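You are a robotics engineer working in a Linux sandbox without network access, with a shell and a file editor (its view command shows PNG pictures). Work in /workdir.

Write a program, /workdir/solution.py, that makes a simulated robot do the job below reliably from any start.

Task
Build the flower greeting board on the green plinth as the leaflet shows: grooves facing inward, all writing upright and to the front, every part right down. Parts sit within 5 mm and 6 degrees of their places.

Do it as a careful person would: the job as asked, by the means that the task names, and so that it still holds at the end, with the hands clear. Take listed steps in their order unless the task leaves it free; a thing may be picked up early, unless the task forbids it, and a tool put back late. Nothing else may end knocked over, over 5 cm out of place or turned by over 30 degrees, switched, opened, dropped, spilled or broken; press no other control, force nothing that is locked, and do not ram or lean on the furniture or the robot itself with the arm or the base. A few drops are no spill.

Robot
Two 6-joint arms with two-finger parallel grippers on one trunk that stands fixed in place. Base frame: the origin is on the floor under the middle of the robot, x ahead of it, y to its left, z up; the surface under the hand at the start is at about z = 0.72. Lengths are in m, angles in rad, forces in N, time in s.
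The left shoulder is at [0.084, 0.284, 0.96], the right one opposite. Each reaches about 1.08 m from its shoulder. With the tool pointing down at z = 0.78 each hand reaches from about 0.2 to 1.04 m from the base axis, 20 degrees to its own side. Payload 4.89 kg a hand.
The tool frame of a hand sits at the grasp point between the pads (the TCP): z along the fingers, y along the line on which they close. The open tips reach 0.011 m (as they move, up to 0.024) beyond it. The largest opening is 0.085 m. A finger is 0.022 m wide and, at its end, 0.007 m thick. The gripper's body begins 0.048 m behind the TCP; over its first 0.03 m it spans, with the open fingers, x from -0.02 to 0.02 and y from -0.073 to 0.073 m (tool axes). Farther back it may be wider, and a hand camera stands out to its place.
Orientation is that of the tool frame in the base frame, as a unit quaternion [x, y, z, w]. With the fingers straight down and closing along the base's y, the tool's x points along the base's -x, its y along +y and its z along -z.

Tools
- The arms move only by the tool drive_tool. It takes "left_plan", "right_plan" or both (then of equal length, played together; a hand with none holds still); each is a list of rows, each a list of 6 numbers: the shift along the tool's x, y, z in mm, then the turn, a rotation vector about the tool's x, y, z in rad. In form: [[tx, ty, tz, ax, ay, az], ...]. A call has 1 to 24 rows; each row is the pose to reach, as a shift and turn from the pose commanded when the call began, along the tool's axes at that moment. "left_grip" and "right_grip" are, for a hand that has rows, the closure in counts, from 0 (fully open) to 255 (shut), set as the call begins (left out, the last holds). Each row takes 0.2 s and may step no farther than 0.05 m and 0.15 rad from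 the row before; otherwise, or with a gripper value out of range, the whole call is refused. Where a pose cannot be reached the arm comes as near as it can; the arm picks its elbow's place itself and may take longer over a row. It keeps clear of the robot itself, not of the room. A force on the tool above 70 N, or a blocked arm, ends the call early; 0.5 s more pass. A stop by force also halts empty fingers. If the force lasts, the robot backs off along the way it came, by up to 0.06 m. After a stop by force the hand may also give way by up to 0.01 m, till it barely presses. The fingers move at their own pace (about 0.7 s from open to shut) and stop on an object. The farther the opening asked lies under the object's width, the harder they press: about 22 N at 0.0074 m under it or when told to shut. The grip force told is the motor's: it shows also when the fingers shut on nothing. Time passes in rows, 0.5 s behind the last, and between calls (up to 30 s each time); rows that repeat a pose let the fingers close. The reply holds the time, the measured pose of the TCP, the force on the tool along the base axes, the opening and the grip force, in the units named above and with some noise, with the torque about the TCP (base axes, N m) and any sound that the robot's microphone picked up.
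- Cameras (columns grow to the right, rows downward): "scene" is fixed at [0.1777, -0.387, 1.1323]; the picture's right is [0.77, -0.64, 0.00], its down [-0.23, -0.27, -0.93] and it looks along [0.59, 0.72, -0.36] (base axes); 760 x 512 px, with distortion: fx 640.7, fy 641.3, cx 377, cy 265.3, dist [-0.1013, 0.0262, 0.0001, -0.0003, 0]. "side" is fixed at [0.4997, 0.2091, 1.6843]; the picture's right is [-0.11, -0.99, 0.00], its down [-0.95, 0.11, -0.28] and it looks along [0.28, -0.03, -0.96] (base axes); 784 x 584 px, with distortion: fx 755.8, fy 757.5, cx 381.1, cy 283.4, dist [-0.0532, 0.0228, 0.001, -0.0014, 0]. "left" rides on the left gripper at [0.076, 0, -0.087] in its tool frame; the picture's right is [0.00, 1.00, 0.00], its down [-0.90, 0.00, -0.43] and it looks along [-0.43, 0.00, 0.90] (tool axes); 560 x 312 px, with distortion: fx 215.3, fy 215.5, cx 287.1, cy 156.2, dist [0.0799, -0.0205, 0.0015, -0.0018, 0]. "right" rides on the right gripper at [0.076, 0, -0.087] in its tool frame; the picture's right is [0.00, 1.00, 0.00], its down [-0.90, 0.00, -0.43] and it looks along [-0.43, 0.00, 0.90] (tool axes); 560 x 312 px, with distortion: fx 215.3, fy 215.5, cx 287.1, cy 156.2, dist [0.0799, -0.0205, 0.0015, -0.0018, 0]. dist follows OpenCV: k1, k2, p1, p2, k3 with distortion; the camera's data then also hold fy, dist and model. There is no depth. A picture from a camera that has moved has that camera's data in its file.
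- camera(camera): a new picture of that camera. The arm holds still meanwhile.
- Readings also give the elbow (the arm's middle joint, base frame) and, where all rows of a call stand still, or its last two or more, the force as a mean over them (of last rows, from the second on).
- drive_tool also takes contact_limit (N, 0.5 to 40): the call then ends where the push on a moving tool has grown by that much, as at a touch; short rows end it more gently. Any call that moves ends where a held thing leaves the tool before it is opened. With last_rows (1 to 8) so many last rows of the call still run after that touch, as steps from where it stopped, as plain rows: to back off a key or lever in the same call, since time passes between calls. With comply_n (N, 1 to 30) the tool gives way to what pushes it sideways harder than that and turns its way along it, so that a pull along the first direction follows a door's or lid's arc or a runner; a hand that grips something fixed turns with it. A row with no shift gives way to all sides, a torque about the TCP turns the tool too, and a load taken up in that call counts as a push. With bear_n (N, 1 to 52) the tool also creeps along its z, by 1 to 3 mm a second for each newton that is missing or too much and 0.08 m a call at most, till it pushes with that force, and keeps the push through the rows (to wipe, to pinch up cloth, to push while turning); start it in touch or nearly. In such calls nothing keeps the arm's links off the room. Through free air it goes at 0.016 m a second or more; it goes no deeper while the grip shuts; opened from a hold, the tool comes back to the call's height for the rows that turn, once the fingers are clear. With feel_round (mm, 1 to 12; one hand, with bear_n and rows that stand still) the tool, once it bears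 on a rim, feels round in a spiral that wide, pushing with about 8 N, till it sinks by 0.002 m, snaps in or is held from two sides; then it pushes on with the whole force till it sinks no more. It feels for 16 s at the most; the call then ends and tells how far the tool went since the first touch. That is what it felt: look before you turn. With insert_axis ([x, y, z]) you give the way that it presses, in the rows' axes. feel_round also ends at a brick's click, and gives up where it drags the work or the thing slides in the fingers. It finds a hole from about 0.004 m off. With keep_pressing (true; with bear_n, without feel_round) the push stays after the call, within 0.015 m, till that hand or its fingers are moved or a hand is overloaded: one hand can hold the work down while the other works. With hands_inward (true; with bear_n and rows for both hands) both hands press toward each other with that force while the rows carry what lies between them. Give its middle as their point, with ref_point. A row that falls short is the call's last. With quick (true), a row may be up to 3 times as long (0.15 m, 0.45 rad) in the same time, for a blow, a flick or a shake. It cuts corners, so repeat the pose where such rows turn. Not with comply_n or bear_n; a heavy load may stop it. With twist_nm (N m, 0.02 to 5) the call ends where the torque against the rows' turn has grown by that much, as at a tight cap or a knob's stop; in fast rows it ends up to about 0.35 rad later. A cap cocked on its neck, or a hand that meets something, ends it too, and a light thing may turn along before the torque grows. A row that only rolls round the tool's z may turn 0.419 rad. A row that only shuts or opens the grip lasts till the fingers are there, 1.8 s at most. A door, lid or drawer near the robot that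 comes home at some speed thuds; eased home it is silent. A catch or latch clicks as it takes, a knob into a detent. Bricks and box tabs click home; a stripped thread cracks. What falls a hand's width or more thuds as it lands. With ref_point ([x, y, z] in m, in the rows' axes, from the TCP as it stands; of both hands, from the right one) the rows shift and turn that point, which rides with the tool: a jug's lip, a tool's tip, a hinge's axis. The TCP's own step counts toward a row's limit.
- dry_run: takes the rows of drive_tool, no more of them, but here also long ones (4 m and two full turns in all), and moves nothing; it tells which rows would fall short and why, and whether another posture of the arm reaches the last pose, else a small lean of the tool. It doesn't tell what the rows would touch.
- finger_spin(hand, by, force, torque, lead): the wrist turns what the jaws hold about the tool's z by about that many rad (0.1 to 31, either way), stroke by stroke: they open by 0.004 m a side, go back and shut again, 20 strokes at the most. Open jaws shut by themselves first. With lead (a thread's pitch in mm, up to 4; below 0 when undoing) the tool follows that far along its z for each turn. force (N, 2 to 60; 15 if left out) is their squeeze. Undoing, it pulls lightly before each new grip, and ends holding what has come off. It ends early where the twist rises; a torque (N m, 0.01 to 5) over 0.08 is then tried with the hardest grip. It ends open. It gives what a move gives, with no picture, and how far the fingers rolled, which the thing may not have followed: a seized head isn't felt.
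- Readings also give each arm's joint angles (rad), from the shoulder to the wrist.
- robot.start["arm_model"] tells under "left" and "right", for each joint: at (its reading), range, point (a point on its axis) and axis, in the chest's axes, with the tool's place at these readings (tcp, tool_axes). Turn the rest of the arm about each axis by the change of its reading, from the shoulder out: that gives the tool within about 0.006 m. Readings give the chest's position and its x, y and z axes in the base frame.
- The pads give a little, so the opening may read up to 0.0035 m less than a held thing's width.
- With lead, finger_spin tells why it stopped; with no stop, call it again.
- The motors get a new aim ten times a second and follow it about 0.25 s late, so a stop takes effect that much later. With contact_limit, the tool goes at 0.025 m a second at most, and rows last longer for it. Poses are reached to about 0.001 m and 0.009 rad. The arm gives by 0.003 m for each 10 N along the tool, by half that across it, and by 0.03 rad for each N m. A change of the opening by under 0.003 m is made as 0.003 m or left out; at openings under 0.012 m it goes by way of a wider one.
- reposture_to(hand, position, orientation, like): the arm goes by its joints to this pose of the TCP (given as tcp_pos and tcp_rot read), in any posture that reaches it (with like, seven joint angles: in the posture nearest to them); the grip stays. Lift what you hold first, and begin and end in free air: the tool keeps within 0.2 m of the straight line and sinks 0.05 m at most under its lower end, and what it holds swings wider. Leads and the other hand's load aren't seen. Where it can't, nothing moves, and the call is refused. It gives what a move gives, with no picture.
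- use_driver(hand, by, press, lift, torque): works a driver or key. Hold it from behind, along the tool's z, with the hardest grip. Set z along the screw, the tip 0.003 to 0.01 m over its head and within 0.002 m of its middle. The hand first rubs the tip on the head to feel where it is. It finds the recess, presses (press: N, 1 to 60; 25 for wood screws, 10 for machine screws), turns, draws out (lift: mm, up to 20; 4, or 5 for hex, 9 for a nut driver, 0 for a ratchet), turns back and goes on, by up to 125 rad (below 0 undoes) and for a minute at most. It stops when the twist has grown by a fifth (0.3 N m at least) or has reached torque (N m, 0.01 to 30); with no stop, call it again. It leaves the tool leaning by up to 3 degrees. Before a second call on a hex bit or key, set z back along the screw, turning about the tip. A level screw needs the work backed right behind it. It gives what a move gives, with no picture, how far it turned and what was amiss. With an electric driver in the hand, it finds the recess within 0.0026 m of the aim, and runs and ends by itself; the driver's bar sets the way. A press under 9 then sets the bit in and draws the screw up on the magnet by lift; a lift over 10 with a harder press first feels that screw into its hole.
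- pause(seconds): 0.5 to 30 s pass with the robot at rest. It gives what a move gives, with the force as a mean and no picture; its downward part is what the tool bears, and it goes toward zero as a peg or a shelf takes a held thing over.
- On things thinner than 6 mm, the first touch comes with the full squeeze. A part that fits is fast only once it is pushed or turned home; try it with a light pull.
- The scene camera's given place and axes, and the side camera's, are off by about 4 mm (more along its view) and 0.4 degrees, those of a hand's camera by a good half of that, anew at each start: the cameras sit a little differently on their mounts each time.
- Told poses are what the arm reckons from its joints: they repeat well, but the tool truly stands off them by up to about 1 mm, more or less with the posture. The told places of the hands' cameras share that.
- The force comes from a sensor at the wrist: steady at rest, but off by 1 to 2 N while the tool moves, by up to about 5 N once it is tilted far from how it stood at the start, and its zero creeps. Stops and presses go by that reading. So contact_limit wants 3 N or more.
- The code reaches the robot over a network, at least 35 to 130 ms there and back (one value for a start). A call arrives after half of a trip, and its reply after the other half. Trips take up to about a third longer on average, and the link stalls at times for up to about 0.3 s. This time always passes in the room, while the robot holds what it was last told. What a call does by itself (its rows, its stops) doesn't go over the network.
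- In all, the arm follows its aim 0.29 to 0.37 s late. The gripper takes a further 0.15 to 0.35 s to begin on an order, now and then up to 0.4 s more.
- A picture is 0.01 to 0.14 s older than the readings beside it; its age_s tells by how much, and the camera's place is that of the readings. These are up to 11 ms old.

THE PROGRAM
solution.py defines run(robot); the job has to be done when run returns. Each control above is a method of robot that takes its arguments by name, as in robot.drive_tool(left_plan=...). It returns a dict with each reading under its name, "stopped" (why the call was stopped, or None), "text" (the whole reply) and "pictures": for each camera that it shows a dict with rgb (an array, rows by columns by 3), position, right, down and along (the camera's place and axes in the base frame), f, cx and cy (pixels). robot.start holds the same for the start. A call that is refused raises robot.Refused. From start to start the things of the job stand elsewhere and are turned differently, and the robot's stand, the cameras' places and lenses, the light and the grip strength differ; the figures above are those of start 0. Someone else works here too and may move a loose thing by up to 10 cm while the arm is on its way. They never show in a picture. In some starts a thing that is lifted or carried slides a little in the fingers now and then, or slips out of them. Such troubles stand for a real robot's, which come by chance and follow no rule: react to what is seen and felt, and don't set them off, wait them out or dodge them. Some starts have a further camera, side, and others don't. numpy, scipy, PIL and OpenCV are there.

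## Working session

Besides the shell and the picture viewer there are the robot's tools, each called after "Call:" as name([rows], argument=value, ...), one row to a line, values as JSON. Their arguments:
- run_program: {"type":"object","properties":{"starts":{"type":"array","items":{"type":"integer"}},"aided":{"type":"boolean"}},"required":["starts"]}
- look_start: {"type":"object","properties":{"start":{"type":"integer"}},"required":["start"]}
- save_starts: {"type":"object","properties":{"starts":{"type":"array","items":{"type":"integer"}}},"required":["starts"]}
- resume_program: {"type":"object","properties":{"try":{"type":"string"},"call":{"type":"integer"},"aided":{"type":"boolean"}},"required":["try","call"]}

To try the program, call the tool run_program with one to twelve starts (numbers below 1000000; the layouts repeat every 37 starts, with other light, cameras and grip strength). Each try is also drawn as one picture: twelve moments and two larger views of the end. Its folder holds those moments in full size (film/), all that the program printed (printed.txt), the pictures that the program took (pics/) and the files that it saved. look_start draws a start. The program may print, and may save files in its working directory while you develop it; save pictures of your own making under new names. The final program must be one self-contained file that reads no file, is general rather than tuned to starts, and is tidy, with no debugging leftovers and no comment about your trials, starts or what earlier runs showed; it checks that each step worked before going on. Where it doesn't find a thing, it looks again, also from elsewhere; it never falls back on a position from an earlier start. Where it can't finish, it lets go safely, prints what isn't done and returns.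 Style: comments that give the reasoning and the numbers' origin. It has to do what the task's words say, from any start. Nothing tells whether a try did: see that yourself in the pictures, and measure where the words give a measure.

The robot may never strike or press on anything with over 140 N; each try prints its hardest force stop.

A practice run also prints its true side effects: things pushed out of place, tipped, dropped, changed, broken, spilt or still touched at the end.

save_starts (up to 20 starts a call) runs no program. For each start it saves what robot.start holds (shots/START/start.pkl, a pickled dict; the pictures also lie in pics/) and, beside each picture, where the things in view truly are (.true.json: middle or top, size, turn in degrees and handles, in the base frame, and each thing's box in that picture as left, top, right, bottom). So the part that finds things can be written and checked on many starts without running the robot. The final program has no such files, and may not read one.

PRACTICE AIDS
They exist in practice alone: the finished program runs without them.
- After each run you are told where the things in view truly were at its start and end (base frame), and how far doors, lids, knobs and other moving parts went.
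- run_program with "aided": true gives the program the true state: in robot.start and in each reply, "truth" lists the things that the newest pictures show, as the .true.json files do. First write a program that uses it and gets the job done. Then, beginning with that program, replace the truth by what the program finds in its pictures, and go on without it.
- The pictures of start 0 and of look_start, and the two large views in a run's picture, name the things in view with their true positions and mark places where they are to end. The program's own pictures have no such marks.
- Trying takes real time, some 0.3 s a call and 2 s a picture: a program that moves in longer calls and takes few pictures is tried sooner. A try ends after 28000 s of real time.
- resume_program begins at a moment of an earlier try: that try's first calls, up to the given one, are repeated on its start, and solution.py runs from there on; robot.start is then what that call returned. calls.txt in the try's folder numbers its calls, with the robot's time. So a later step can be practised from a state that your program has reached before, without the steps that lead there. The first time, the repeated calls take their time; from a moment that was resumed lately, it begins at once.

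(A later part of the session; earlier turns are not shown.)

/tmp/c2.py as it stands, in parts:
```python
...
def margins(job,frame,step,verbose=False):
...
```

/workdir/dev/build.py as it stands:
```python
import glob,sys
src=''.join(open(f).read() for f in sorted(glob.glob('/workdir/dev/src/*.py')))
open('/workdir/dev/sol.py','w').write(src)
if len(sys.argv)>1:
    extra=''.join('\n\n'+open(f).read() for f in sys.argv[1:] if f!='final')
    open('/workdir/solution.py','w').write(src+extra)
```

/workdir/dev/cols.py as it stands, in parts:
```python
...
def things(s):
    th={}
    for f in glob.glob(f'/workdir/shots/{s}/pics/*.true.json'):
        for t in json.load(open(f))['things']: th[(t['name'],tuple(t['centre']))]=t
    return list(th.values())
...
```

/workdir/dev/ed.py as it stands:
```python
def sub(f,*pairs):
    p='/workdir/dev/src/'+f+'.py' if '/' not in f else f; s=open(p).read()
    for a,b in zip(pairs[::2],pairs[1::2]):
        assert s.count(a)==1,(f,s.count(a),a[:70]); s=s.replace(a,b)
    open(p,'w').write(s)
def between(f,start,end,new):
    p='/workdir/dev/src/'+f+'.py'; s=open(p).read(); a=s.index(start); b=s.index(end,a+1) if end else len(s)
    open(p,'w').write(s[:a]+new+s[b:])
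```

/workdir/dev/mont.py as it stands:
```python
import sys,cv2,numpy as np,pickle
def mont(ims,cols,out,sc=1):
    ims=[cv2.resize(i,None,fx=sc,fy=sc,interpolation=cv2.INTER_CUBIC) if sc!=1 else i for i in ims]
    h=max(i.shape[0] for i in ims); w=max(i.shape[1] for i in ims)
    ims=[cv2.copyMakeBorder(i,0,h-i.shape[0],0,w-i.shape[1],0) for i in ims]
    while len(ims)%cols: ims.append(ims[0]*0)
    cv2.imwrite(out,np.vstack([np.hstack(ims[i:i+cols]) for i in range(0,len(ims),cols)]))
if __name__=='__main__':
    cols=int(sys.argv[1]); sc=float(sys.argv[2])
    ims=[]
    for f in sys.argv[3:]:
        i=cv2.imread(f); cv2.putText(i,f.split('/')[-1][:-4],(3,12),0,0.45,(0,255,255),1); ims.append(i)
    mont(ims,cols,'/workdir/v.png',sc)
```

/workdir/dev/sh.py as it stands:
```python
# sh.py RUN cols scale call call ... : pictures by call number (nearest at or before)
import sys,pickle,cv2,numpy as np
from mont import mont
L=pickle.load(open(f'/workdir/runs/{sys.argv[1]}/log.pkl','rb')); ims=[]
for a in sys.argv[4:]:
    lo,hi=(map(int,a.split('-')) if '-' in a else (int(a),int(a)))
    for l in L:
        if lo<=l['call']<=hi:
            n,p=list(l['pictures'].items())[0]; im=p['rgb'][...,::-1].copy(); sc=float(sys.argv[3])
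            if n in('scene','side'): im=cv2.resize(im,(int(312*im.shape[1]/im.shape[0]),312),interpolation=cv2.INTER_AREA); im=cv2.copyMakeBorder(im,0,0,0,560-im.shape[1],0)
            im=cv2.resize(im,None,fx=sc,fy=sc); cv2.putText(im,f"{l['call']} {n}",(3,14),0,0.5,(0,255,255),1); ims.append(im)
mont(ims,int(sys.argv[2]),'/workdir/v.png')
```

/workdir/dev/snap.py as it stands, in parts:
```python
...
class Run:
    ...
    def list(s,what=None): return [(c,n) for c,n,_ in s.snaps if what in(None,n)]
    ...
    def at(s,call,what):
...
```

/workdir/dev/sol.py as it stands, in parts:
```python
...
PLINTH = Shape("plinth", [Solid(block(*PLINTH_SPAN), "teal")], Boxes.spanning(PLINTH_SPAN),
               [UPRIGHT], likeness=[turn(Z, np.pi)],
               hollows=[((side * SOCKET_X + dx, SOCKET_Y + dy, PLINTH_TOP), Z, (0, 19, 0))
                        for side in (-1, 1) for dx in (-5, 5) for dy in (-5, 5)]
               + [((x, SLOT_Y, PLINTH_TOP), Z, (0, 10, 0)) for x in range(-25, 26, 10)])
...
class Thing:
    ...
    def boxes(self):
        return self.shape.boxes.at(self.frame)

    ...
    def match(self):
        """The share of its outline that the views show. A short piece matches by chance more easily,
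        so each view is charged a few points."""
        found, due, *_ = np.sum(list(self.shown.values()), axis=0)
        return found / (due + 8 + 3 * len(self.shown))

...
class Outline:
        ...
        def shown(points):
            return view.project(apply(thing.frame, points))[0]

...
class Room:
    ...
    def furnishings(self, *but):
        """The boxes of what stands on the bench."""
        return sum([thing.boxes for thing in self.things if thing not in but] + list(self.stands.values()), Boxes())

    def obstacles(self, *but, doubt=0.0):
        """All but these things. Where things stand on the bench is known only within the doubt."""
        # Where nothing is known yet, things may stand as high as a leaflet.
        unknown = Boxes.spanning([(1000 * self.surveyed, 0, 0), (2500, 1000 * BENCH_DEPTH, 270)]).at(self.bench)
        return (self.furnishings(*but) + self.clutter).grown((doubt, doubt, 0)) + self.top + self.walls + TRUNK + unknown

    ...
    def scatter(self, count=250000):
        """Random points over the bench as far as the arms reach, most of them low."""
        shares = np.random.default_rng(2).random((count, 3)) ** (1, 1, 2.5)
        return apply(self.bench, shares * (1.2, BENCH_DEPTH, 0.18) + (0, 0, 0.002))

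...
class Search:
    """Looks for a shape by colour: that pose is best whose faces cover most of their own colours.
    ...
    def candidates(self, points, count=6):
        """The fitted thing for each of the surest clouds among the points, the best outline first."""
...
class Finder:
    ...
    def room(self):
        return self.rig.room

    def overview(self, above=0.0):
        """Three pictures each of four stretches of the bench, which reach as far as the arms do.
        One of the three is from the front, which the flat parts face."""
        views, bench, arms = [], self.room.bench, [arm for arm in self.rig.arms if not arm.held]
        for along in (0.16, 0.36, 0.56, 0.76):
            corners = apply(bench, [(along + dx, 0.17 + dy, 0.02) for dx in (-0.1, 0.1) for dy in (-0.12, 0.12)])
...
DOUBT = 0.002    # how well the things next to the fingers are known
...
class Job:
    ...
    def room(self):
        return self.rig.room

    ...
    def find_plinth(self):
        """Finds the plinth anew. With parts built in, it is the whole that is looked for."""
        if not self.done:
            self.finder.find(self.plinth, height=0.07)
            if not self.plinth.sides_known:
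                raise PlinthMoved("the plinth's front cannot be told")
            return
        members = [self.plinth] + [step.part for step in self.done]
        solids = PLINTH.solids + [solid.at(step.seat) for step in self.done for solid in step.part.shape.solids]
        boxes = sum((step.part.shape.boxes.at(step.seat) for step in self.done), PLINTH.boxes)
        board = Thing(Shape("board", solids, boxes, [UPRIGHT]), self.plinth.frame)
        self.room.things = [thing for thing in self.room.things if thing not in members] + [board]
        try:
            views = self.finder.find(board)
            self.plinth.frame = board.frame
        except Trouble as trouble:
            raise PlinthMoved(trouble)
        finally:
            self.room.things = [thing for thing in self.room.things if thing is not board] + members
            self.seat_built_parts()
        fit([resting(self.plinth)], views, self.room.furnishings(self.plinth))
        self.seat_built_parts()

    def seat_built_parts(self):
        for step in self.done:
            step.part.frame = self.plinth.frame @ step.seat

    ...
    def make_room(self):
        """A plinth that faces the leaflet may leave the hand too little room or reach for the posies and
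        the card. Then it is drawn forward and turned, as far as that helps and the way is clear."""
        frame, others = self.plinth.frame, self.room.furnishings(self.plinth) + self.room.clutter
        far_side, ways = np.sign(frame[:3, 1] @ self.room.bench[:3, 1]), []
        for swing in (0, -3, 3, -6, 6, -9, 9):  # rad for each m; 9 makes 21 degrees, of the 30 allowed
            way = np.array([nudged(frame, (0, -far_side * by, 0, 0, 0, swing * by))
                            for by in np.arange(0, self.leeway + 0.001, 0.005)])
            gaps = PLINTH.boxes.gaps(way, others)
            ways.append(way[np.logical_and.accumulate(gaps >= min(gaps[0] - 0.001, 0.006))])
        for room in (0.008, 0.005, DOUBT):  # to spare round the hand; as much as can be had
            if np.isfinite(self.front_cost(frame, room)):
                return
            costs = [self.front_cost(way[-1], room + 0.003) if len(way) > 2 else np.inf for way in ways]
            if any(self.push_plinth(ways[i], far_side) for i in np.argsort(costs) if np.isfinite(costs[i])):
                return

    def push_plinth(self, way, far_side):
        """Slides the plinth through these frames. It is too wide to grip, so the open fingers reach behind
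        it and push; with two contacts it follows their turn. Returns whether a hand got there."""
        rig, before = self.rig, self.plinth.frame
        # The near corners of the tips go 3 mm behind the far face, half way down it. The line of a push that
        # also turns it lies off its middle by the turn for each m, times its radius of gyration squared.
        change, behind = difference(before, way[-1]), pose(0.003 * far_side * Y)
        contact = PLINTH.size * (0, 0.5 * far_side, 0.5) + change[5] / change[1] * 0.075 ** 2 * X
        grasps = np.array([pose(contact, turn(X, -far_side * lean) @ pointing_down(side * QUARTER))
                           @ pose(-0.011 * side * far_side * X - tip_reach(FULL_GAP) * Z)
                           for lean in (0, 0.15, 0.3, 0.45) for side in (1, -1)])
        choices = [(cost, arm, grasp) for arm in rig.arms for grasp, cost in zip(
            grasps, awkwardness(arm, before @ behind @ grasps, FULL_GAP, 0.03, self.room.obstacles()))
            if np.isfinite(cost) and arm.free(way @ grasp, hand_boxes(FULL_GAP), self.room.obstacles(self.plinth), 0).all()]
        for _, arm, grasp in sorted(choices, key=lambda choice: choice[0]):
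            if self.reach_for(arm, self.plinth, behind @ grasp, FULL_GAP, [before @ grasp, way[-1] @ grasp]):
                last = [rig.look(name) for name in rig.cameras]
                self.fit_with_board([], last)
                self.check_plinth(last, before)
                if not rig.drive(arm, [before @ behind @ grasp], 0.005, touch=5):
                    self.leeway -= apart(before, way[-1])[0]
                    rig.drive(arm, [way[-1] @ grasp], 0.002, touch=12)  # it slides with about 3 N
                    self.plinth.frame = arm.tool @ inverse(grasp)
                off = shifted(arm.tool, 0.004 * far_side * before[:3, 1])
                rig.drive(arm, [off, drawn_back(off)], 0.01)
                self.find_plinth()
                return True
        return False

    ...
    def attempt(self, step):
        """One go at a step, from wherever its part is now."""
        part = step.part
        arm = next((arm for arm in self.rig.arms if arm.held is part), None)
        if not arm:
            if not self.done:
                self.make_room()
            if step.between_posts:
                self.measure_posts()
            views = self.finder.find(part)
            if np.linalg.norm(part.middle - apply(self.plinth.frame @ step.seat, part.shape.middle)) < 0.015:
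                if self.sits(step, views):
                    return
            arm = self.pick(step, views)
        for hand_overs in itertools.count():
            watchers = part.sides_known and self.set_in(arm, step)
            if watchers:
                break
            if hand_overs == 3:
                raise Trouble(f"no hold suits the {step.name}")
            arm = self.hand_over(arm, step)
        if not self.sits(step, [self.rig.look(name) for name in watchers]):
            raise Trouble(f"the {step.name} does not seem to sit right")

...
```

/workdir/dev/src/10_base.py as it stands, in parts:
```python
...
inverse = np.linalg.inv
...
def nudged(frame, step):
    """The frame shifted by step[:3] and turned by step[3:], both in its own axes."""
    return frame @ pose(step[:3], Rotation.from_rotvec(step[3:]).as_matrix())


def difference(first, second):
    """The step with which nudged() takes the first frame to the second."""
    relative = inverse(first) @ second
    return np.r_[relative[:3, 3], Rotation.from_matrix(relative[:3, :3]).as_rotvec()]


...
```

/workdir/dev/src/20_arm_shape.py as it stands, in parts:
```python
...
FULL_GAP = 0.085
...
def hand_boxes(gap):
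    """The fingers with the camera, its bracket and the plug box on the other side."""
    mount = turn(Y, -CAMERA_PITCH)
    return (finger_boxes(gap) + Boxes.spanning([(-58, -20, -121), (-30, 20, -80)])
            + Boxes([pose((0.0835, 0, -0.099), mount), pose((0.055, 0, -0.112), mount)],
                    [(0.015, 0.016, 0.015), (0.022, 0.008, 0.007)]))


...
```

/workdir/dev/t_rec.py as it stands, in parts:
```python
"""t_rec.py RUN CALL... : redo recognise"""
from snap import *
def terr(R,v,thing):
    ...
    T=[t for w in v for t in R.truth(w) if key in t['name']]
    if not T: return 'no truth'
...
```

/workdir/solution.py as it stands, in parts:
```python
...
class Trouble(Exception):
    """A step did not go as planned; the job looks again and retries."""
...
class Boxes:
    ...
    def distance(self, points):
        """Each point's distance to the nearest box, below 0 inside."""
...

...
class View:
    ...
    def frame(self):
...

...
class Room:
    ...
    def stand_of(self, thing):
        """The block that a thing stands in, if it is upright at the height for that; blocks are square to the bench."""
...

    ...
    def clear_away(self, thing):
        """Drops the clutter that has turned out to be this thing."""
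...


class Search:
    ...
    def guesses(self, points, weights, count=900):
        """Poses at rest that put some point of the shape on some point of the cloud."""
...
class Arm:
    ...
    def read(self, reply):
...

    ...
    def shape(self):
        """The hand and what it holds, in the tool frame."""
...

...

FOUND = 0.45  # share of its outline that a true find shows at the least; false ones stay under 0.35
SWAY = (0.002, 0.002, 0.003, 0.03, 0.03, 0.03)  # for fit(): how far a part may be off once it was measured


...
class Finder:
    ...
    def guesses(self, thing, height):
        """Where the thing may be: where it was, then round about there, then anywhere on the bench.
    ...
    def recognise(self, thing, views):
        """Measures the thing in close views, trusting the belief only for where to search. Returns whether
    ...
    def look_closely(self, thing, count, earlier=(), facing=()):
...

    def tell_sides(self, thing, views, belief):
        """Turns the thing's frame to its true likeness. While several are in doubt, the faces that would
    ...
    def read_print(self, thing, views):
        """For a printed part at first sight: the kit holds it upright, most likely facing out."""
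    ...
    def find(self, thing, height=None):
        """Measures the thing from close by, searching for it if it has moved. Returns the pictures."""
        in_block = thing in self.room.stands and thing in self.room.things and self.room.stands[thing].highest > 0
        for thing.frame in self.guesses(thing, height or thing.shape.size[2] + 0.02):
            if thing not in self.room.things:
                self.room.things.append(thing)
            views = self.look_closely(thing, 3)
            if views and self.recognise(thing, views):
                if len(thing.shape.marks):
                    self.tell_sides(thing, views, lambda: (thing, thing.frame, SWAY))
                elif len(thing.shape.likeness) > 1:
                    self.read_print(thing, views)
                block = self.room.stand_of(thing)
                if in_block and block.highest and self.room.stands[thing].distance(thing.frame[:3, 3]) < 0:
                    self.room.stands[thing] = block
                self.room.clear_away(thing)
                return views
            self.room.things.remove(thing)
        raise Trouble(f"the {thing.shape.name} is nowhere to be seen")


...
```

```bash
cd /workdir/dev; (python t_rec.py 019_start42 174 340 372 > /tmp/a.txt 2>&1;  python t_rec.py 019_start60 170 302 >> /tmp/a.txt 2>&1 ) & (python t_rec.py 019_start66 201 245; python t_rec.py 019_start72 190 233) > /tmp/b.txt 2>&1; wait; cat /tmp/a.txt /tmp/b.txt; cat > /tmp/c5.py <<'E'
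from snap import *
R=Run('019_start42'); job,(views,)=R.at(365,'overview'); [v.rgb for v in views]; th=job.steps[2].part
for fr in (1,2): print([(round(c.match(),2),c.middle) for c in S.Search(th,views,job.room,fr).candidates(job.room.scatter())[:3]])
E
PYTHONPATH=.:$PYTHONPATH python /tmp/c5.py; cat verdict.py; cat spy.py
```

```text
174 red panel True 0.83 err [0.94 0.35 0.56] yaw 179.8 tilt 90.0/90
[-0.02 -0.    1.65 -0.  ]
340 red panel False 0.23 err [-434.35 -149.78   39.58] yaw 56.5 tilt 3.0/90
372 red panel True 0.50 err [-583.34 -479.48   35.48] yaw -158.8 tilt 0.1/90
[-0.   -0.18 -0.   -0.18]
170 red panel True 0.87 err [ 0.42 -0.06  0.78] yaw 0.1 tilt 0.5/0
302 blue panel True 0.87 err [-0.29  0.44  0.01] yaw -0.0 tilt 0.3/0
201 blue panel True 0.90 err [ 0.48 -0.89  0.39] yaw -0.1 tilt 0.2/0
245 crown True 0.82 err [ 0.49 -0.03 -1.5 ] yaw 0.3 tilt 1.4/0
190 blue panel True 0.93 err [-0.95 -0.37  0.21] yaw -0.0 tilt 0.2/0
233 crown True 0.86 err [-0.54 -0.03 -0.81] yaw -179.9 tilt 0.8/0
[(np.float64(0.88), array([ 0.93, -0.08,  0.72])), (np.float64(0.2), array([ 0.57, -0.57,  0.82])), (np.float64(0.12), array([ 0.86, -0.71,  0.82]))]
[(np.float64(0.88), array([ 0.93, -0.08,  0.72])), (np.float64(0.17), array([ 0.51, -0.59,  0.79])), (np.float64(0.14), array([ 0.83, -0.69,  0.91]))]
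"""verdict.py RUNPREFIX : true end state against the plinth (aided runs only), and the troubles"""
import sys,glob,pickle,numpy as np,re
WANT={'post':[(-100,20,92),(100,20,92)],'red lett':[(0,20,61)],'blue lett':[(0,20,127)],'crown':[(0,20,194)],'posy':[(-88,-28,36),(88,-28,36)],'card':[(0,-30,38)]}
def judge(T):
    p=[t for t in T if 'plinth' in t['name']][-1]; a=np.radians(p['yaw']); R=np.array([[np.cos(a),np.sin(a),0],[-np.sin(a),np.cos(a),0],[0,0,1]]); out=[]
    for k,ws in WANT.items():
        for w in ws:
            c=[(R@(np.array(t['centre'])-[*p['centre'][:2],.72])*1000-w,t) for t in T if k in t['name']]
            if not c: out.append(k+'?'); continue
            d,t=min(c,key=lambda x:np.linalg.norm(x[0])); y=(t['yaw']-p['yaw']-(180 if w[0]==100 else 0)+180)%360-180
            if k=='crown' : y=(y+90)%180-90
            if k=='post' and t.get('tilt',0)>170: y=(y+360)%360-180; t=dict(t,tilt=180-t['tilt'])
            if k=='posy': y=0
            if np.linalg.norm(d)>3.5 or abs(y)>3 or t.get('tilt',0)>4: out.append('%s %s y%d t%s'%(k,d.round(),y,t.get('tilt')))
    return out or 'OK'
for d in sorted(sum((glob.glob(f'/workdir/runs/{a}*') for a in sys.argv[1:]),[])):
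    try: L=pickle.load(open(d+'/log.pkl','rb'))
    except Exception: L=[]
    T=[]
    for l in L[-8:]:
        for t in l.get('truth',[]): T=[u for u in T if not(u['name']==t['name'] and (np.linalg.norm(np.subtract(u['centre'],t['centre']))<.02 or not any(k in t['name'] for k in('post','posy'))))]+[t]
    txt=open(d+'/debug.txt').read().split('\n')
    print(d.split('/')[-1],judge(T) if T else '-',txt[-2][:40])
    for l in txt:
        if re.search(r' ! |BUG|FEEL|pushed|INJ|review \[.+\]|handed|set down|sits.*False',l): print('   ',re.sub(r' +\d+s ',' ',l)[:130])
import pickle,time
LOG=[]; CALLS=[]
class Spy:
    def __init__(s,r,side=False):
        s.r=r; s.start=dict(r.start); s.Refused=r.Refused; s.last=r.start; LOG.clear(); CALLS.clear()
        if not side and 'pictures' in s.start: s.start['pictures']={k:v for k,v in s.start['pictures'].items() if k!='side'}
    def drive_tool(s,**k):
        s.last=s.r.drive_tool(**k); CALLS.append((k,{a:b for a,b in s.last.items() if a not in('pictures','truth')})); return s.last
    def camera(s,**k):
        r=dict(s.r.camera(**k)); r['tag']=getattr(s,'tag',''); r['read']={k:v for k,v in s.last.items() if k not in('truth','pictures','arm_model')}; r['call']=len(CALLS)+len(LOG)+1; LOG.append(r); return r
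    def save(s):
        pickle.dump(LOG,open('log.pkl','wb')); pickle.dump(CALLS,open('calls.pkl','wb'))
```

```bash
cd /workdir/runs; cat 01[3-9]*/debug.txt | grep " recognise" | python3 -c "
import sys,re,collections
D=collections.defaultdict(list)
for l in sys.stdin:
    m=re.search(r'recognise (.*?) (True|False) ([\d.]+) .*err\[(.*?)\]',l)
    if m:
        e=sum(float(x)**2 for x in m[4].split())**.5; D[m[1],'ok' if e<6 else 'WRONG'].append(float(m[3]))
for k in sorted(D): print(k,len(D[k]),sorted(D[k])[:8] if k[1]=='ok' else sorted(D[k])[-8:])
"
```

```text
('blue panel', 'ok') 22 [0.84, 0.86, 0.87, 0.88, 0.88, 0.88, 0.89, 0.9]
('crown', 'ok') 22 [0.64, 0.67, 0.69, 0.7, 0.71, 0.71, 0.73, 0.74]
('name card', 'WRONG') 19 [0.39, 0.39, 0.4, 0.42, 0.42, 0.42, 0.43, 0.59]
('name card', 'ok') 28 [0.58, 0.62, 0.64, 0.65, 0.67, 0.69, 0.71, 0.71]
('plinth', 'ok') 22 [0.81, 0.86, 0.88, 0.88, 0.89, 0.9, 0.9, 0.9]
('post', 'ok') 39 [0.79, 0.81, 0.83, 0.84, 0.84, 0.85, 0.86, 0.87]
('posy', 'WRONG') 2 [0.12, 0.56]
('posy', 'ok') 29 [0.71, 0.74, 0.74, 0.75, 0.75, 0.75, 0.76, 0.76]
('red panel', 'WRONG') 12 [0.35, 0.4, 0.42, 0.44, 0.51, 0.53, 0.56, 0.76]
('red panel', 'ok') 20 [0.82, 0.85, 0.87, 0.87, 0.88, 0.89, 0.9, 0.9]
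```

```bash
cd /workdir/dev; python - <<'E'
from ed import *
between('85_find','        for thing.frame in self.guesses(thing, height',None,'''        finds = []
        for thing.frame in self.guesses(thing, height or thing.shape.size[2] + 0.02):
            if thing not in self.room.things:
                self.room.things.append(thing)
            views = self.look_closely(thing, 3)
            if views and self.recognise(thing, views):
                finds.append((thing.match(), thing.frame, thing.shown, views))
            self.room.things.remove(thing)
            if finds and finds[-1][0] > SURE:
                break
        if not finds:
            raise Trouble(f"the {thing.shape.name} is nowhere to be seen")
        _, thing.frame, thing.shown, views = max(finds, key=lambda each: each[0])
        self.room.things.append(thing)
        if len(thing.shape.marks):
            self.tell_sides(thing, views, lambda: (thing, thing.frame, SWAY))
        elif len(thing.shape.likeness) > 1:
            self.read_print(thing, views)
        block = self.room.stand_of(thing)
        if in_block and block.highest and self.room.stands[thing].distance(thing.frame[:3, 3]) < 0:
            self.room.stands[thing] = block
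        self.room.clear_away(thing)
        return views
''')
sub('85_find','''FOUND = 0.45  # share of its outline that a true find shows at the least; false ones stay under 0.35
''','''FOUND = 0.45  # share of its outline that a true find shows at the least
SURE = 0.6    # the straight edges of other things can make up nearly this much
''')
E
python build.py spy.py x_debug.py; python -c "import ast;ast.parse(open('../solution.py').read())"
```

```text
(no output)
```

Call:
run_program(starts=[72,60,66,42], aided=true)

```text
start 72: the program ran to its end; ended at 929 s after 429 calls; force stops 0; side effects: none; picture: runs/020_start72/film.png
truly, at the start (base frame, m): green plinth middle [0.589, -0.532, 0.734], turned 50.0 degrees; red lettered panel middle [0.653, -0.221, 0.759], turned -135.0 degrees; blue lettered panel middle [0.698, -0.266, 0.759], turned -135.0 degrees; gold grooved post middle [0.439, -0.601, 0.812], turned 135.0 degrees; yellow posy middle [0.458, -0.51, 0.748], turned 28.0 degrees; gold grooved post middle [0.382, -0.657, 0.812], turned 135.0 degrees; yellow posy middle [0.246, -0.624, 0.748], turned -43.0 degrees; pink flower crown middle [0.47, -0.371, 0.751], turned 50.0 degrees; white name card middle [0.329, -0.548, 0.745], turned -135.0 degrees; cream light bud middle [0.225, -0.875, 0.752], turned -135.0 degrees; rose lamp leaflet middle [0.335, -1.056, 0.853], turned -135.0 degrees; wide red petal cup middle [0.281, -0.818, 0.747], turned -135.0 degrees; pale green calyx middle [0.165, -0.818, 0.738], turned -135.0 degrees; round lamp base middle [0.114, -0.947, 0.745], turned -135.0 degrees; sleeve with two leaves middle [0.227, -0.757, 0.747], turned -135.0 degrees; white battery with a red end middle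 [0.053, -0.824, 0.733], turned -135.0 degrees
truly, at the end (base frame, m): green plinth middle [0.589, -0.532, 0.734], turned 50.0 degrees; red lettered panel middle [0.573, -0.52, 0.781], turned 50.0 degrees; blue lettered panel middle [0.573, -0.52, 0.847], turned 50.0 degrees; gold grooved post middle [0.637, -0.443, 0.812], turned -130.0 degrees; yellow posy middle [0.554, -0.618, 0.756], turned -140.0 degrees; gold grooved post middle [0.509, -0.596, 0.812], turned 50.0 degrees; yellow posy middle [0.667, -0.483, 0.756], turned -23.0 degrees; pink flower crown middle [0.574, -0.519, 0.914], turned -130.0 degrees; white name card middle [0.611, -0.552, 0.758], turned 50.0 degrees; flower board leaflet middle [0.841, -0.56, 0.853], turned -135.0 degrees
the plinth has moved; trying again
The board is built.

start 60: the program ran to its end; ended at 986 s after 435 calls; force stops 0; side effects: none; picture: runs/020_start60/film.png
truly, at the start (base frame, m): green plinth middle [0.656, -0.453, 0.734], turned 59.0 degrees; red lettered panel middle [0.653, -0.221, 0.759], turned -135.0 degrees; blue lettered panel middle [0.698, -0.266, 0.759], turned -135.0 degrees; gold grooved post middle [0.439, -0.601, 0.812], turned 135.0 degrees; yellow posy middle [0.415, -0.537, 0.748], turned 114.0 degrees; gold grooved post middle [0.382, -0.657, 0.812], turned 135.0 degrees; yellow posy middle [0.522, -0.593, 0.748], turned 177.0 degrees; pink flower crown middle [0.444, -0.413, 0.751], turned -133.0 degrees; white name card middle [0.329, -0.548, 0.745], turned -135.0 degrees; narrow pink petal cup middle [0.285, -0.698, 0.749], turned -135.0 degrees; stem with a brass nut middle [0.343, -0.756, 0.772], turned -135.0 degrees
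truly, at the end (base frame, m): green plinth middle [0.656, -0.453, 0.734], turned 59.0 degrees; red lettered panel middle [0.639, -0.442, 0.781], turned 59.0 degrees; blue lettered panel middle [0.638, -0.443, 0.847], turned 59.0 degrees; gold grooved post middle [0.587, -0.528, 0.812], turned 58.0 degrees; yellow posy middle [0.634, -0.542, 0.756], turned 52.0 degrees; gold grooved post middle [0.691, -0.357, 0.812], turned -121.0 degrees; yellow posy middle [0.725, -0.392, 0.756], turned -24.0 degrees; pink flower crown middle [0.638, -0.443, 0.914], turned -121.0 degrees; flower board leaflet middle [0.819, -0.581, 0.853], turned -136.0 degrees
the crown has moved; trying again
the name card does not seem to sit right; trying again
The board is built.

start 66: the program ran to its end; ended at 916 s after 406 calls; force stops 0; side effects: none; picture: runs/020_start66/film.png
truly, at the start (base frame, m): green plinth middle [0.797, 0.325, 0.734], turned 96.0 degrees; red lettered panel middle [0.618, 0.455, 0.759], turned -90.0 degrees; blue lettered panel middle [0.682, 0.455, 0.759], turned -90.0 degrees; gold grooved post middle [0.735, 0.035, 0.812], turned -180.0 degrees; yellow posy middle [0.828, 0.116, 0.748], turned 124.0 degrees; gold grooved post middle [0.735, -0.045, 0.812], turned -180.0 degrees; yellow posy middle [0.782, -0.023, 0.748], turned 47.0 degrees; pink flower crown middle [0.64, 0.201, 0.751], turned -98.0 degrees; white name card middle [0.62, -0.005, 0.745], turned -90.0 degrees; narrow pink petal cup middle [0.695, -0.142, 0.749], turned -90.0 degrees; sleeve with two leaves middle [0.695, -0.225, 0.747], turned -90.0 degrees; stem with a brass nut middle [0.777, -0.142, 0.772], turned -90.0 degrees; wide red petal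 cup middle [0.777, -0.23, 0.747], turned -90.0 degrees; pale green calyx middle [0.695, -0.312, 0.738], turned -90.0 degrees; cream light bud middle [0.777, -0.31, 0.752], turned -90.0 degrees; white battery with a red end middle [0.62, -0.395, 0.733], turned -90.0 degrees
truly, at the end (base frame, m): green plinth middle [0.778, 0.263, 0.734], turned 96.0 degrees; red lettered panel middle [0.758, 0.262, 0.781], turned 96.0 degrees; blue lettered panel middle [0.758, 0.261, 0.847], turned 96.0 degrees; gold grooved post middle [0.748, 0.361, 0.812], turned -84.0 degrees; yellow posy middle [0.815, 0.179, 0.756], turned 172.0 degrees; gold grooved post middle [0.768, 0.162, 0.812], turned 96.0 degrees; yellow posy middle [0.797, 0.354, 0.756], turned -113.0 degrees; pink flower crown middle [0.758, 0.262, 0.914], turned -84.0 degrees; white name card middle [0.62, -0.005, 0.745], turned -90.0 degrees; narrow pink petal cup middle [0.695, -0.142, 0.749], turned -90.0 degrees; sleeve with two leaves middle [0.695, -0.225, 0.747], turned -90.0 degrees
the plinth is not where it was; trying again
no hand has room to set the name card in; trying again
no hand has room to set the name card in; trying again
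no hand has room to set the name card in; trying again
no hand has room to set the name card in; trying again
no hand has room to set the name card in; trying again
no hand has room to set the name card in; trying again
no hand has room to set the name card in; trying again
no hand has room to set the name card in; trying again
Stopped: no hand has room to set the name card in.
Not done: name card.

start 42: the program ran to its end; ended at 708 s after 368 calls; force stops 0; side effects: none; picture: runs/020_start42/film.png
truly, at the start (base frame, m): green plinth middle [0.851, 0.136, 0.734], turned -80.0 degrees; red lettered panel middle [0.668, 0.355, 0.759], turned -90.0 degrees; blue lettered panel middle [0.732, 0.355, 0.759], turned -90.0 degrees; gold grooved post middle [0.785, -0.065, 0.812], turned -180.0 degrees; yellow posy middle [0.734, 0.034, 0.748], turned 114.0 degrees; gold grooved post middle [0.785, -0.145, 0.812], turned -180.0 degrees; yellow posy middle [0.883, -0.188, 0.748], turned 79.0 degrees; pink flower crown middle [0.659, 0.103, 0.751], turned 95.0 degrees; white name card middle [0.67, -0.105, 0.745], turned -90.0 degrees; narrow pink petal cup middle [0.745, -0.242, 0.749], turned -90.0 degrees; sleeve with two leaves middle [0.745, -0.325, 0.747], turned -90.0 degrees; stem with a brass nut middle [0.827, -0.242, 0.772], turned -90.0 degrees; wide red petal cup middle [0.827, -0.33, 0.747], turned -90.0 degrees; pale green calyx middle [0.745, -0.412, 0.738], turned -90.0 degrees; cream light bud middle [0.827, -0.41, 0.752], turned -90.0 degrees; white battery with a red end middle [0.67, -0.495, 0.733], turned -90.0 degrees
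truly, at the end (base frame, m): green plinth middle [0.851, 0.136, 0.734], turned -80.0 degrees; red lettered panel middle [0.871, 0.14, 0.781], turned -80.0 degrees; blue lettered panel middle [0.871, 0.14, 0.847], turned -80.0 degrees; gold grooved post middle [0.854, 0.238, 0.812], turned -80.0 degrees; yellow posy middle [0.809, 0.218, 0.756], turned 167.0 degrees; gold grooved post middle [0.888, 0.041, 0.812], turned 100.0 degrees; yellow posy middle [0.839, 0.045, 0.756], turned -177.0 degrees; pink flower crown middle [0.871, 0.14, 0.914], turned 100.0 degrees; white name card middle [0.822, 0.131, 0.758], turned -80.0 degrees; narrow pink petal cup middle [0.745, -0.242, 0.749], turned -90.0 degrees; sleeve with two leaves middle [0.745, -0.325, 0.747], turned -90.0 degrees
The board is built.
```

```bash
cd /workdir/dev; python verdict.py 020; sed -n 1,16p ../runs/020_start66/debug.txt | cut -c1-160; grep -A14 "handed left" ../runs/020_start60/debug.txt | cut -c1-160
```

```text
020_start42 OK  368  708s END cpu 148 rss 616
020_start60 ['card [0. 2. 0.] y0 t5']  435  986s END cpu 171 rss 657
     239  ! pick the crown has moved
     382  handed right -> left
     396  handed left -> right
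     414  sits name card False 0.37 ri16/23 e0/2 [0.2 -0.0 -0.2 1.3 0.4 1.2] [-0.00 -0.00 -0.00 -0.00][0 0]
     414  ! attempt the name card does not seem to sit right
020_start66 ['card [-250.  215.  -13.] y174 t0']  406  916s END cpu 224 rss 629
      62  ! check_plinth the plinth is not where it was
     352  ! pick no hand has room to set the name card in
     361  ! pick no hand has room to set the name card in
     368  ! pick no hand has room to set the name card in
     375  ! pick no hand has room to set the name card in
     382  ! pick no hand has room to set the name card in
     389  ! pick no hand has room to set the name card in
     396  ! pick no hand has room to set the name card in
     403  ! pick no hand has room to set the name card in
020_start72 OK  429  930s END cpu 168 rss 635
      60  ! calibrate the plinth has moved
     388  handed right -> left
     400  handed left -> right
  27   54s  overview 12
  27   54s survey [('leaf', '0.76'), ('leaf', '0.71'), ('plin', '0.88'), ('crow', '0.81'), ('red ', '0.86'), ('blue', '0.86'), ('post', '0.82'), ('post', '0.87'
  35  103s  recognise plinth True 0.92 ri88/94 le110/113 le88/89 e57/70 err[1.1 -0.3 -0.0] yaw -0.3 tilt 0.0/0
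  35  103s   sides plinth [1.77 -1.08][0 0]
  35  103s  found plinth True 3 err[1.1 -0.3 -0.0] yaw -0.3 tilt 0.0/0
  56  138s calibrated [('right', '[-0.3 1.5 -1.1 -0.9 -0.3 1.9]'), ('left', '[-3.0 0.7 -6.7 -2.4 1.9 -0.4]')] 0.95 err[0.9 -0.2 -0.0] yaw -0.3 tilt 0.0/0
  56  138s STEP left post
  62  169s  ! check_plinth the plinth is not where it was
  69  186s  recognise plinth True 0.92 le111/111 le74/75 le101/106 e73/82 err[0.4 -1.2 -0.0] yaw -0.2 tilt 0.0/0
  69  186s   sides plinth [1.76 -1.71][-0 0]
  69  186s  found plinth True 3 err[0.4 -1.2 -0.0] yaw -0.2 tilt 0.0/0
  69  186s STEP left post
  76  233s  recognise post True 0.88 ri71/83 ri83/83 ri72/74 e0/0 err[-0.0 0.1 1.4] yaw -179.9 tilt 0.0/0
  76  233s   sides post [-0.17 -0.07 0.37 -0.25][-0 -0]
  76  233s  found post True 3 err[-0.0 0.1 1.4] yaw 0.1 tilt 0.0/0
  86  258s  closed left gap 18.1 tcp [-0 0 165] z [0.00 0.00 -1.00] look /83 ri72/74 sc61/65 ri28/37 le42/47 e0/0 err[0.1 -0.5 0.9] yaw 0.1 tilt 0.0/0
 396  894s  handed left -> right
 405  911s  gauge 0.55 ri26/28 e0/0 slid [0 -0 1 8 -1 1] err[0.4 0.2 0.1] yaw 0.7 tilt 0.5/0 | pl 0.75 e42/63
 414  925s  sits name card False 0.37 ri16/23 e0/2 [0.2 -0.0 -0.2 1.3 0.4 1.2] [-0.00 -0.00 -0.00 -0.00][0 0]
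 414  925s  ! attempt the name card does not seem to sit right
 416  933s STEP name card
 425  958s  recognise name card True 0.75 ri27/32 ri28/31 ri18/18 e16/31 err[-0.0 0.4 0.5] yaw -0.6 tilt 1.6/5
 425  958s   sides name card [0.54 -0.00 -0.19 -0.00][-0 -1]
 425  958s  found name card True 3 err[-0.0 0.4 -0.5] yaw -0.6 tilt 1.6/5
 425  958s  sits name card True 0.74 ri27/32 ri27/31 ri18/18 e16/31 [0.4 1.3 0.5 -32.8 -2.7 -3.9] [0.56 -0.00 -0.19 -0.00][-0 -1]
 425  958s DONE name card err[0.2 0.6 0.4] yaw -0.6 tilt 1.9/5 cpu 170
 432  974s  sits crown True 0.84 ri149/173 ri140/161 sc51/63 si153/169 e46/63 [-0.1 -0.3 1.0 -0.3 1.2 4.2] None
 432  974s  sits left posy True 0.69 ri28/30 ri23/26 sc9/11 e0/0 [0.1 -0.4 0.3 3.8 -1.1 -0.8] None
 432  974s  sits right posy True 0.69 ri22/26 ri30/30 e0/0 [0.0 -0.1 0.5 1.8 0.8 0.9] None
 432  974s  sits name card True 0.64 ri25/28 ri23/28 e11/22 [0.5 2.0 0.7 -14.1 0.7 2.3] [0.23 -0.00 -0.12 -0.00][1 -2]
 432  974s review []
```

```bash
cd /workdir/dev; cat > /tmp/c6.py <<'E'
from snap import *
sys.path.insert(0,'/tmp'); from c2 import margins
R=Run('020_start66'); print([x for x in R.list() if x[1] in('make_room','push_plinth')]); job,args=R.at(69,'make_room'); self=job
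frame, others = self.plinth.frame, self.room.furnishings(self.plinth) + self.room.clutter
B=job.room.bench
for t in job.room.things: print(t.shape.name,(S.difference(B,t.frame)[[0,1,5]]*[1e3,1e3,57.3]).round(),end='; ')
print('now %.1f'%margins(job,frame,job.steps[7]))
far_side=np.sign(frame[:3, 1] @ self.room.bench[:3, 1])
for swing in (0, -3, 3, -6, 6, -9, 9,-14,14):
    way = np.array([S.nudged(frame, (0, -far_side * by, 0, 0, 0, swing * by)) for by in np.arange(0, self.leeway + 0.001, 0.005)])
    gaps = S.PLINTH.boxes.gaps(way, others); n=np.logical_and.accumulate(gaps >= min(gaps[0] - 0.001, 0.006)).sum()
    print(swing,(gaps*1e3).round(),n,'margin %.1f'%margins(job,way[n-1],job.steps[7]),'full %.1f'%margins(job,way[-1],job.steps[7]))
E
PYTHONPATH=.:$PYTHONPATH python /tmp/c6.py; python sh.py 020_start66 3 0.8 63-69
```

```text
[(56, 'make_room'), (56, 'push_plinth'), (69, 'make_room')]
leaflet [952. 335.  -1.]; leaflet [226. 333.   0.]; crown [388.  92.  -8.]; red panel [134.  73.  -0.]; blue panel [135. 136.  -0.]; post [636. 185.  90.]; post [556. 186. -91.]; name card [595.  71. 180.]; posy [476. 279.  -3.]; posy [614. 232. 176.]; plinth [ 327.  231. -175.]; now -1.6
0 [  9.   5.   0.  -5.  -9. -14. -16. -16. -16.] 1 margin -1.6 full 11.9
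-3 [  9.   7.   4.   1.  -2.  -5.  -8. -12. -16.] 2 margin 1.1 full 9.4
3 [  9.   4.  -3. -10. -16. -16. -16. -16. -16.] 1 margin -1.6 full 15.9
-6 [ 9.  8.  7.  6.  4.  2. -1. -3. -6.] 3 margin 1.1 full 9.4
6 [  9.   2.  -7. -15. -16. -16. -16. -16. -16.] 1 margin -1.6 full 15.9
-9 [9. 8. 6. 3. 9. 8. 6. 5. 4.] 3 margin 1.1 full 15.9
9 [  9.   0. -10. -16. -16. -16. -16. -16. -17.] 1 margin -1.6 full 15.9
-14 [  9.   7.   4.  13.  17.  17.  10.  -2. -15.] 2 margin -1.6 full 15.9
14 [  9.  -3. -16. -16. -16. -16. -16. -23. -31.] 1 margin -1.6 full 15.9
```

View /workdir/v.png

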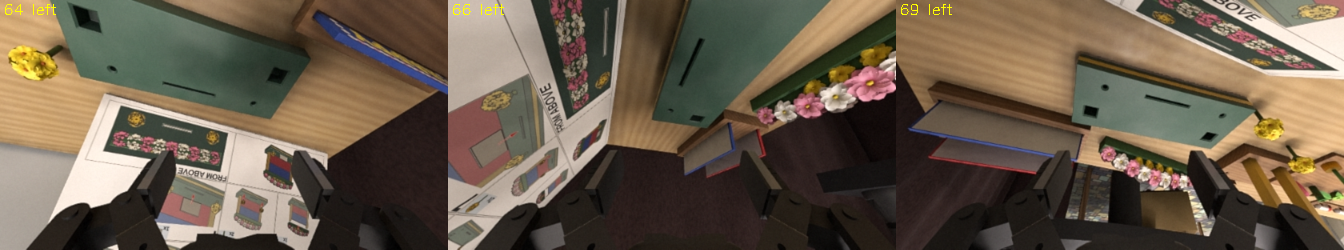

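```bash
cd /workdir/dev; python - <<'E'
from ed import *
sub('90_job','''        frame, others = self.plinth.frame, self.room.furnishings(self.plinth) + self.room.clutter
''','''        frame, others = self.plinth.frame, self.room.furnishings(*self.built) + self.room.clutter
''','(0, -3, 3, -6, 6, -9, 9):  # rad for each m; 9 makes 21 degrees, of the 30 allowed','(0, -3, 3, -6, 6, -10, 10):  # rad for each m; 10 makes 23 degrees, of the 30 allowed',
'min(gaps[0] - 0.001, 0.006))','min(gaps[0] - 0.001, DOUBT))',
'hand_boxes(FULL_GAP), self.room.obstacles(self.plinth), 0)','hand_boxes(FULL_GAP), self.room.obstacles(*self.built), 0)',
'''        return self.rig.room

''','''        return self.rig.room

    @property
    def built(self):
        return [self.plinth] + [step.part for step in self.done]

''','''        members = [self.plinth] + [step.part for step in self.done]
''','','if thing not in members] + [board]','if thing not in self.built] + [board]','if thing is not board] + members','if thing is not board] + self.built',
'''            if not self.done:
                self.make_room()
''','''            self.make_room()
''','''                    self.plinth.frame = arm.tool @ inverse(grasp)
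''','''                    self.plinth.frame = arm.tool @ inverse(grasp)
                    self.seat_built_parts()
''')
sub('40_shapes','''        found, due, *_ = np.sum(list(self.shown.values()), axis=0)
        return found / (due + 8 + 3 * len(self.shown))''','''        found, due, *_ = np.transpose(list(self.shown.values()))
        return found.sum() / (due.sum() + 8 + np.minimum(due, 3).sum())''')
E
python build.py; cat > /tmp/c7.py <<'E'
from snap import *
R=Run('020_start66'); job,args=R.at(69,'make_room')
def reach(arm,part,grasp,w,after): print('reach',arm.name,S.difference(job.plinth.frame,after[1]@S.inverse(after[0])@job.plinth.frame),grasp[:3,3],grasp[:3,2]); return False
job.reach_for=reach; job.make_room()
E
PYTHONPATH=.:$PYTHONPATH python /tmp/c7.py | head -5; python build.py spy.py x_debug.py
```

```text
(no output)
```

Call:
run_program(starts=[115,118,121,66], aided=true)

```text
start 115: the program ran to its end; ended at 719 s after 359 calls; force stops 0; side effects: none; picture: runs/021_start115/film.png
truly, at the start (base frame, m): green plinth middle [0.856, 0.216, 0.734], turned -94.0 degrees; red lettered panel middle [0.668, 0.405, 0.759], turned -90.0 degrees; blue lettered panel middle [0.732, 0.405, 0.759], turned -90.0 degrees; gold grooved post middle [0.785, -0.015, 0.812], turned -180.0 degrees; yellow posy middle [0.898, 0.022, 0.748], turned -16.0 degrees; gold grooved post middle [0.785, -0.095, 0.812], turned -180.0 degrees; yellow posy middle [0.835, -0.008, 0.748], turned 162.0 degrees; pink flower crown middle [0.709, 0.129, 0.751], turned -113.0 degrees; white name card middle [0.67, -0.055, 0.745], turned -90.0 degrees; narrow pink petal cup middle [0.745, -0.192, 0.749], turned -90.0 degrees; sleeve with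 two leaves middle [0.745, -0.275, 0.747], turned -90.0 degrees; stem with a brass nut middle [0.827, -0.192, 0.772], turned -90.0 degrees; pale green calyx middle [0.745, -0.362, 0.738], turned -90.0 degrees; wide red petal cup middle [0.827, -0.28, 0.747], turned -90.0 degrees
truly, at the end (base frame, m): green plinth middle [0.856, 0.216, 0.734], turned -94.0 degrees; red lettered panel middle [0.876, 0.215, 0.781], turned -94.0 degrees; blue lettered panel middle [0.876, 0.215, 0.847], turned -94.0 degrees; gold grooved post middle [0.869, 0.115, 0.812], turned 86.0 degrees; yellow posy middle [0.822, 0.13, 0.756], turned -44.0 degrees; gold grooved post middle [0.882, 0.314, 0.812], turned -94.0 degrees; yellow posy middle [0.834, 0.306, 0.756], turned 163.0 degrees; pink flower crown middle [0.876, 0.215, 0.914], turned -94.0 degrees; white name card middle [0.827, 0.218, 0.758], turned -94.0 degrees; narrow pink petal cup middle [0.745, -0.192, 0.749], turned -90.0 degrees; sleeve with two leaves middle [0.745, -0.275, 0.747], turned -90.0 degrees; stem with a brass nut middle [0.827, -0.192, 0.772], turned -90.0 degrees
The board is built.

start 118: the program ran to its end; ended at 731 s after 361 calls; force stops 0; side effects: none; picture: runs/021_start118/film.png
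truly, at the start (base frame, m): green plinth middle [0.81, 0.137, 0.734], turned -95.0 degrees; red lettered panel middle [0.618, 0.355, 0.759], turned -90.0 degrees; blue lettered panel middle [0.682, 0.355, 0.759], turned -90.0 degrees; gold grooved post middle [0.735, -0.065, 0.812], turned -180.0 degrees; yellow posy middle [0.621, -0.206, 0.748], turned -45.0 degrees; gold grooved post middle [0.735, -0.145, 0.812], turned -180.0 degrees; yellow posy middle [0.845, -0.042, 0.748], turned -35.0 degrees; pink flower crown middle [0.622, 0.118, 0.751], turned -88.0 degrees; white name card middle [0.62, -0.105, 0.745], turned -90.0 degrees; narrow pink petal cup middle [0.695, -0.242, 0.749], turned -90.0 degrees; sleeve with two leaves middle [0.695, -0.325, 0.747], turned -90.0 degrees; stem with a brass nut middle [0.777, -0.242, 0.772], turned -90.0 degrees; wide red petal cup middle [0.777, -0.33, 0.747], turned -90.0 degrees; pale green calyx middle [0.695, -0.412, 0.738], turned -90.0 degrees; cream light bud middle [0.777, -0.41, 0.752], turned -90.0 degrees; white battery with a red end middle [0.62, -0.495, 0.733], turned -90.0 degrees
truly, at the end (base frame, m): green plinth middle [0.81, 0.137, 0.734], turned -95.0 degrees; red lettered panel middle [0.83, 0.136, 0.781], turned -95.0 degrees; blue lettered panel middle [0.83, 0.136, 0.847], turned -95.0 degrees; gold grooved post middle [0.838, 0.235, 0.812], turned -95.0 degrees; yellow posy middle [0.789, 0.227, 0.756], turned 12.0 degrees; gold grooved post middle [0.821, 0.036, 0.812], turned 85.0 degrees; yellow posy middle [0.774, 0.052, 0.756], turned -88.0 degrees; pink flower crown middle [0.829, 0.136, 0.914], turned 85.0 degrees; white name card middle [0.779, 0.14, 0.758], turned -95.0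 degrees; narrow pink petal cup middle [0.695, -0.242, 0.749], turned -90.0 degrees; sleeve with two leaves middle [0.695, -0.325, 0.747], turned -90.0 degrees; stem with a brass nut middle [0.777, -0.242, 0.772], turned -90.0 degrees
The board is built.

start 121: the program ran to its end; ended at 790 s after 381 calls; force stops 0; side effects: none; picture: runs/021_start121/film.png
truly, at the start (base frame, m): green plinth middle [0.886, -0.212, 0.734], turned -137.0 degrees; red lettered panel middle [0.9, 0.027, 0.759], turned -135.0 degrees; blue lettered panel middle [0.945, -0.019, 0.759], turned -135.0 degrees; gold grooved post middle [0.686, -0.353, 0.812], turned 135.0 degrees; yellow posy middle [0.656, -0.15, 0.748], turned 33.0 degrees; gold grooved post middle [0.629, -0.41, 0.812], turned 135.0 degrees; yellow posy middle [0.756, -0.37, 0.748], turned -13.0 degrees; pink flower crown middle [0.731, -0.185, 0.751], turned -123.0 degrees; white name card middle [0.576, -0.3, 0.745], turned -135.0 degrees; narrow pink petal cup middle [0.533, -0.45, 0.749], turned -135.0 degrees; stem with a brass nut middle [0.591, -0.508, 0.772], turned -135.0 degrees; sleeve with two leaves middle [0.474, -0.509, 0.747], turned -135.0 degrees; wide red petal cup middle [0.528, -0.57, 0.747], turned -135.0 degrees; cream light bud middle [0.472, -0.627, 0.752], turned -135.0 degrees; pale green calyx middle [0.412, -0.571, 0.738], turned -135.0 degrees
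truly, at the end (base frame, m): green plinth middle [0.886, -0.212, 0.734], turned -137.0 degrees; red lettered panel middle [0.899, -0.227, 0.781], turned -137.0 degrees; blue lettered panel middle [0.899, -0.226, 0.847], turned -137.0 degrees; gold grooved post middle [0.973, -0.158, 0.812], turned -137.0 degrees; yellow posy middle [0.802, -0.251, 0.756], turned 137.0 degrees; gold grooved post middle [0.826, -0.295, 0.812], turned 43.0 degrees; yellow posy middle [0.931, -0.131, 0.756], turned 10.0 degrees; pink flower crown middle [0.9, -0.226, 0.914], turned 43.0 degrees; white name card middle [0.865, -0.189, 0.758], turned -137.0 degrees; narrow pink petal cup middle [0.533, -0.45, 0.749], turned -135.0 degrees; stem with a brass nut middle [0.591, -0.508, 0.772], turned -135.0 degrees; sleeve with two leaves middle [0.474, -0.509, 0.747], turned -135.0 degrees; wide red petal cup middle [0.528, -0.57, 0.747], turned -135.0 degrees; pale green calyx middle [0.412, -0.571, 0.738], turned -135.0 degrees; cream light bud middle [0.472, -0.627, 0.752], turned -135.0 degrees
the right arm did not get through: it fell short; trying again
The board is built.

start 66: the program ran to its end; ended at 1087 s after 493 calls; force stops 0; side effects: none; picture: runs/021_start66/film.png
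truly, at the start (base frame, m): green plinth middle [0.797, 0.325, 0.734], turned 96.0 degrees; red lettered panel middle [0.618, 0.455, 0.759], turned -90.0 degrees; blue lettered panel middle [0.682, 0.455, 0.759], turned -90.0 degrees; gold grooved post middle [0.735, 0.035, 0.812], turned -180.0 degrees; yellow posy middle [0.828, 0.116, 0.748], turned 124.0 degrees; gold grooved post middle [0.735, -0.045, 0.812], turned -180.0 degrees; yellow posy middle [0.782, -0.023, 0.748], turned 47.0 degrees; pink flower crown middle [0.64, 0.201, 0.751], turned -98.0 degrees; white name card middle [0.62, -0.005, 0.745], turned -90.0 degrees; narrow pink petal cup middle [0.695, -0.142, 0.749], turned -90.0 degrees; sleeve with two leaves middle [0.695, -0.225, 0.747], turned -90.0 degrees; stem with a brass nut middle [0.777, -0.142, 0.772], turned -90.0 degrees; wide red petal cup middle [0.777, -0.23, 0.747], turned -90.0 degrees; pale green calyx middle [0.695, -0.312, 0.738], turned -90.0 degrees; cream light bud middle [0.777, -0.31, 0.752], turned -90.0 degrees; white battery with a red end middle [0.62, -0.395, 0.733], turned -90.0 degrees
truly, at the end (base frame, m): green plinth middle [0.753, 0.326, 0.734], turned 76.0 degrees; red lettered panel middle [0.733, 0.331, 0.781], turned 76.0 degrees; blue lettered panel middle [0.733, 0.331, 0.847], turned 77.0 degrees; gold grooved post middle [0.757, 0.428, 0.812], turned -104.0 degrees; yellow posy middle [0.759, 0.234, 0.756], turned 171.0 degrees; gold grooved post middle [0.71, 0.234, 0.812], turned 76.0 degrees; yellow posy middle [0.801, 0.405, 0.756], turned -158.0 degrees; pink flower crown middle [0.733, 0.331, 0.914], turned 76.0 degrees; white name card middle [0.782, 0.319, 0.758], turned 76.0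 degrees; narrow pink petal cup middle [0.695, -0.142, 0.749], turned -90.0 degrees; sleeve with two leaves middle [0.695, -0.225, 0.747], turned -90.0 degrees
the crown slipped out of the left hand; trying again
the name card slipped out of the left hand; trying again
The board is built.
```

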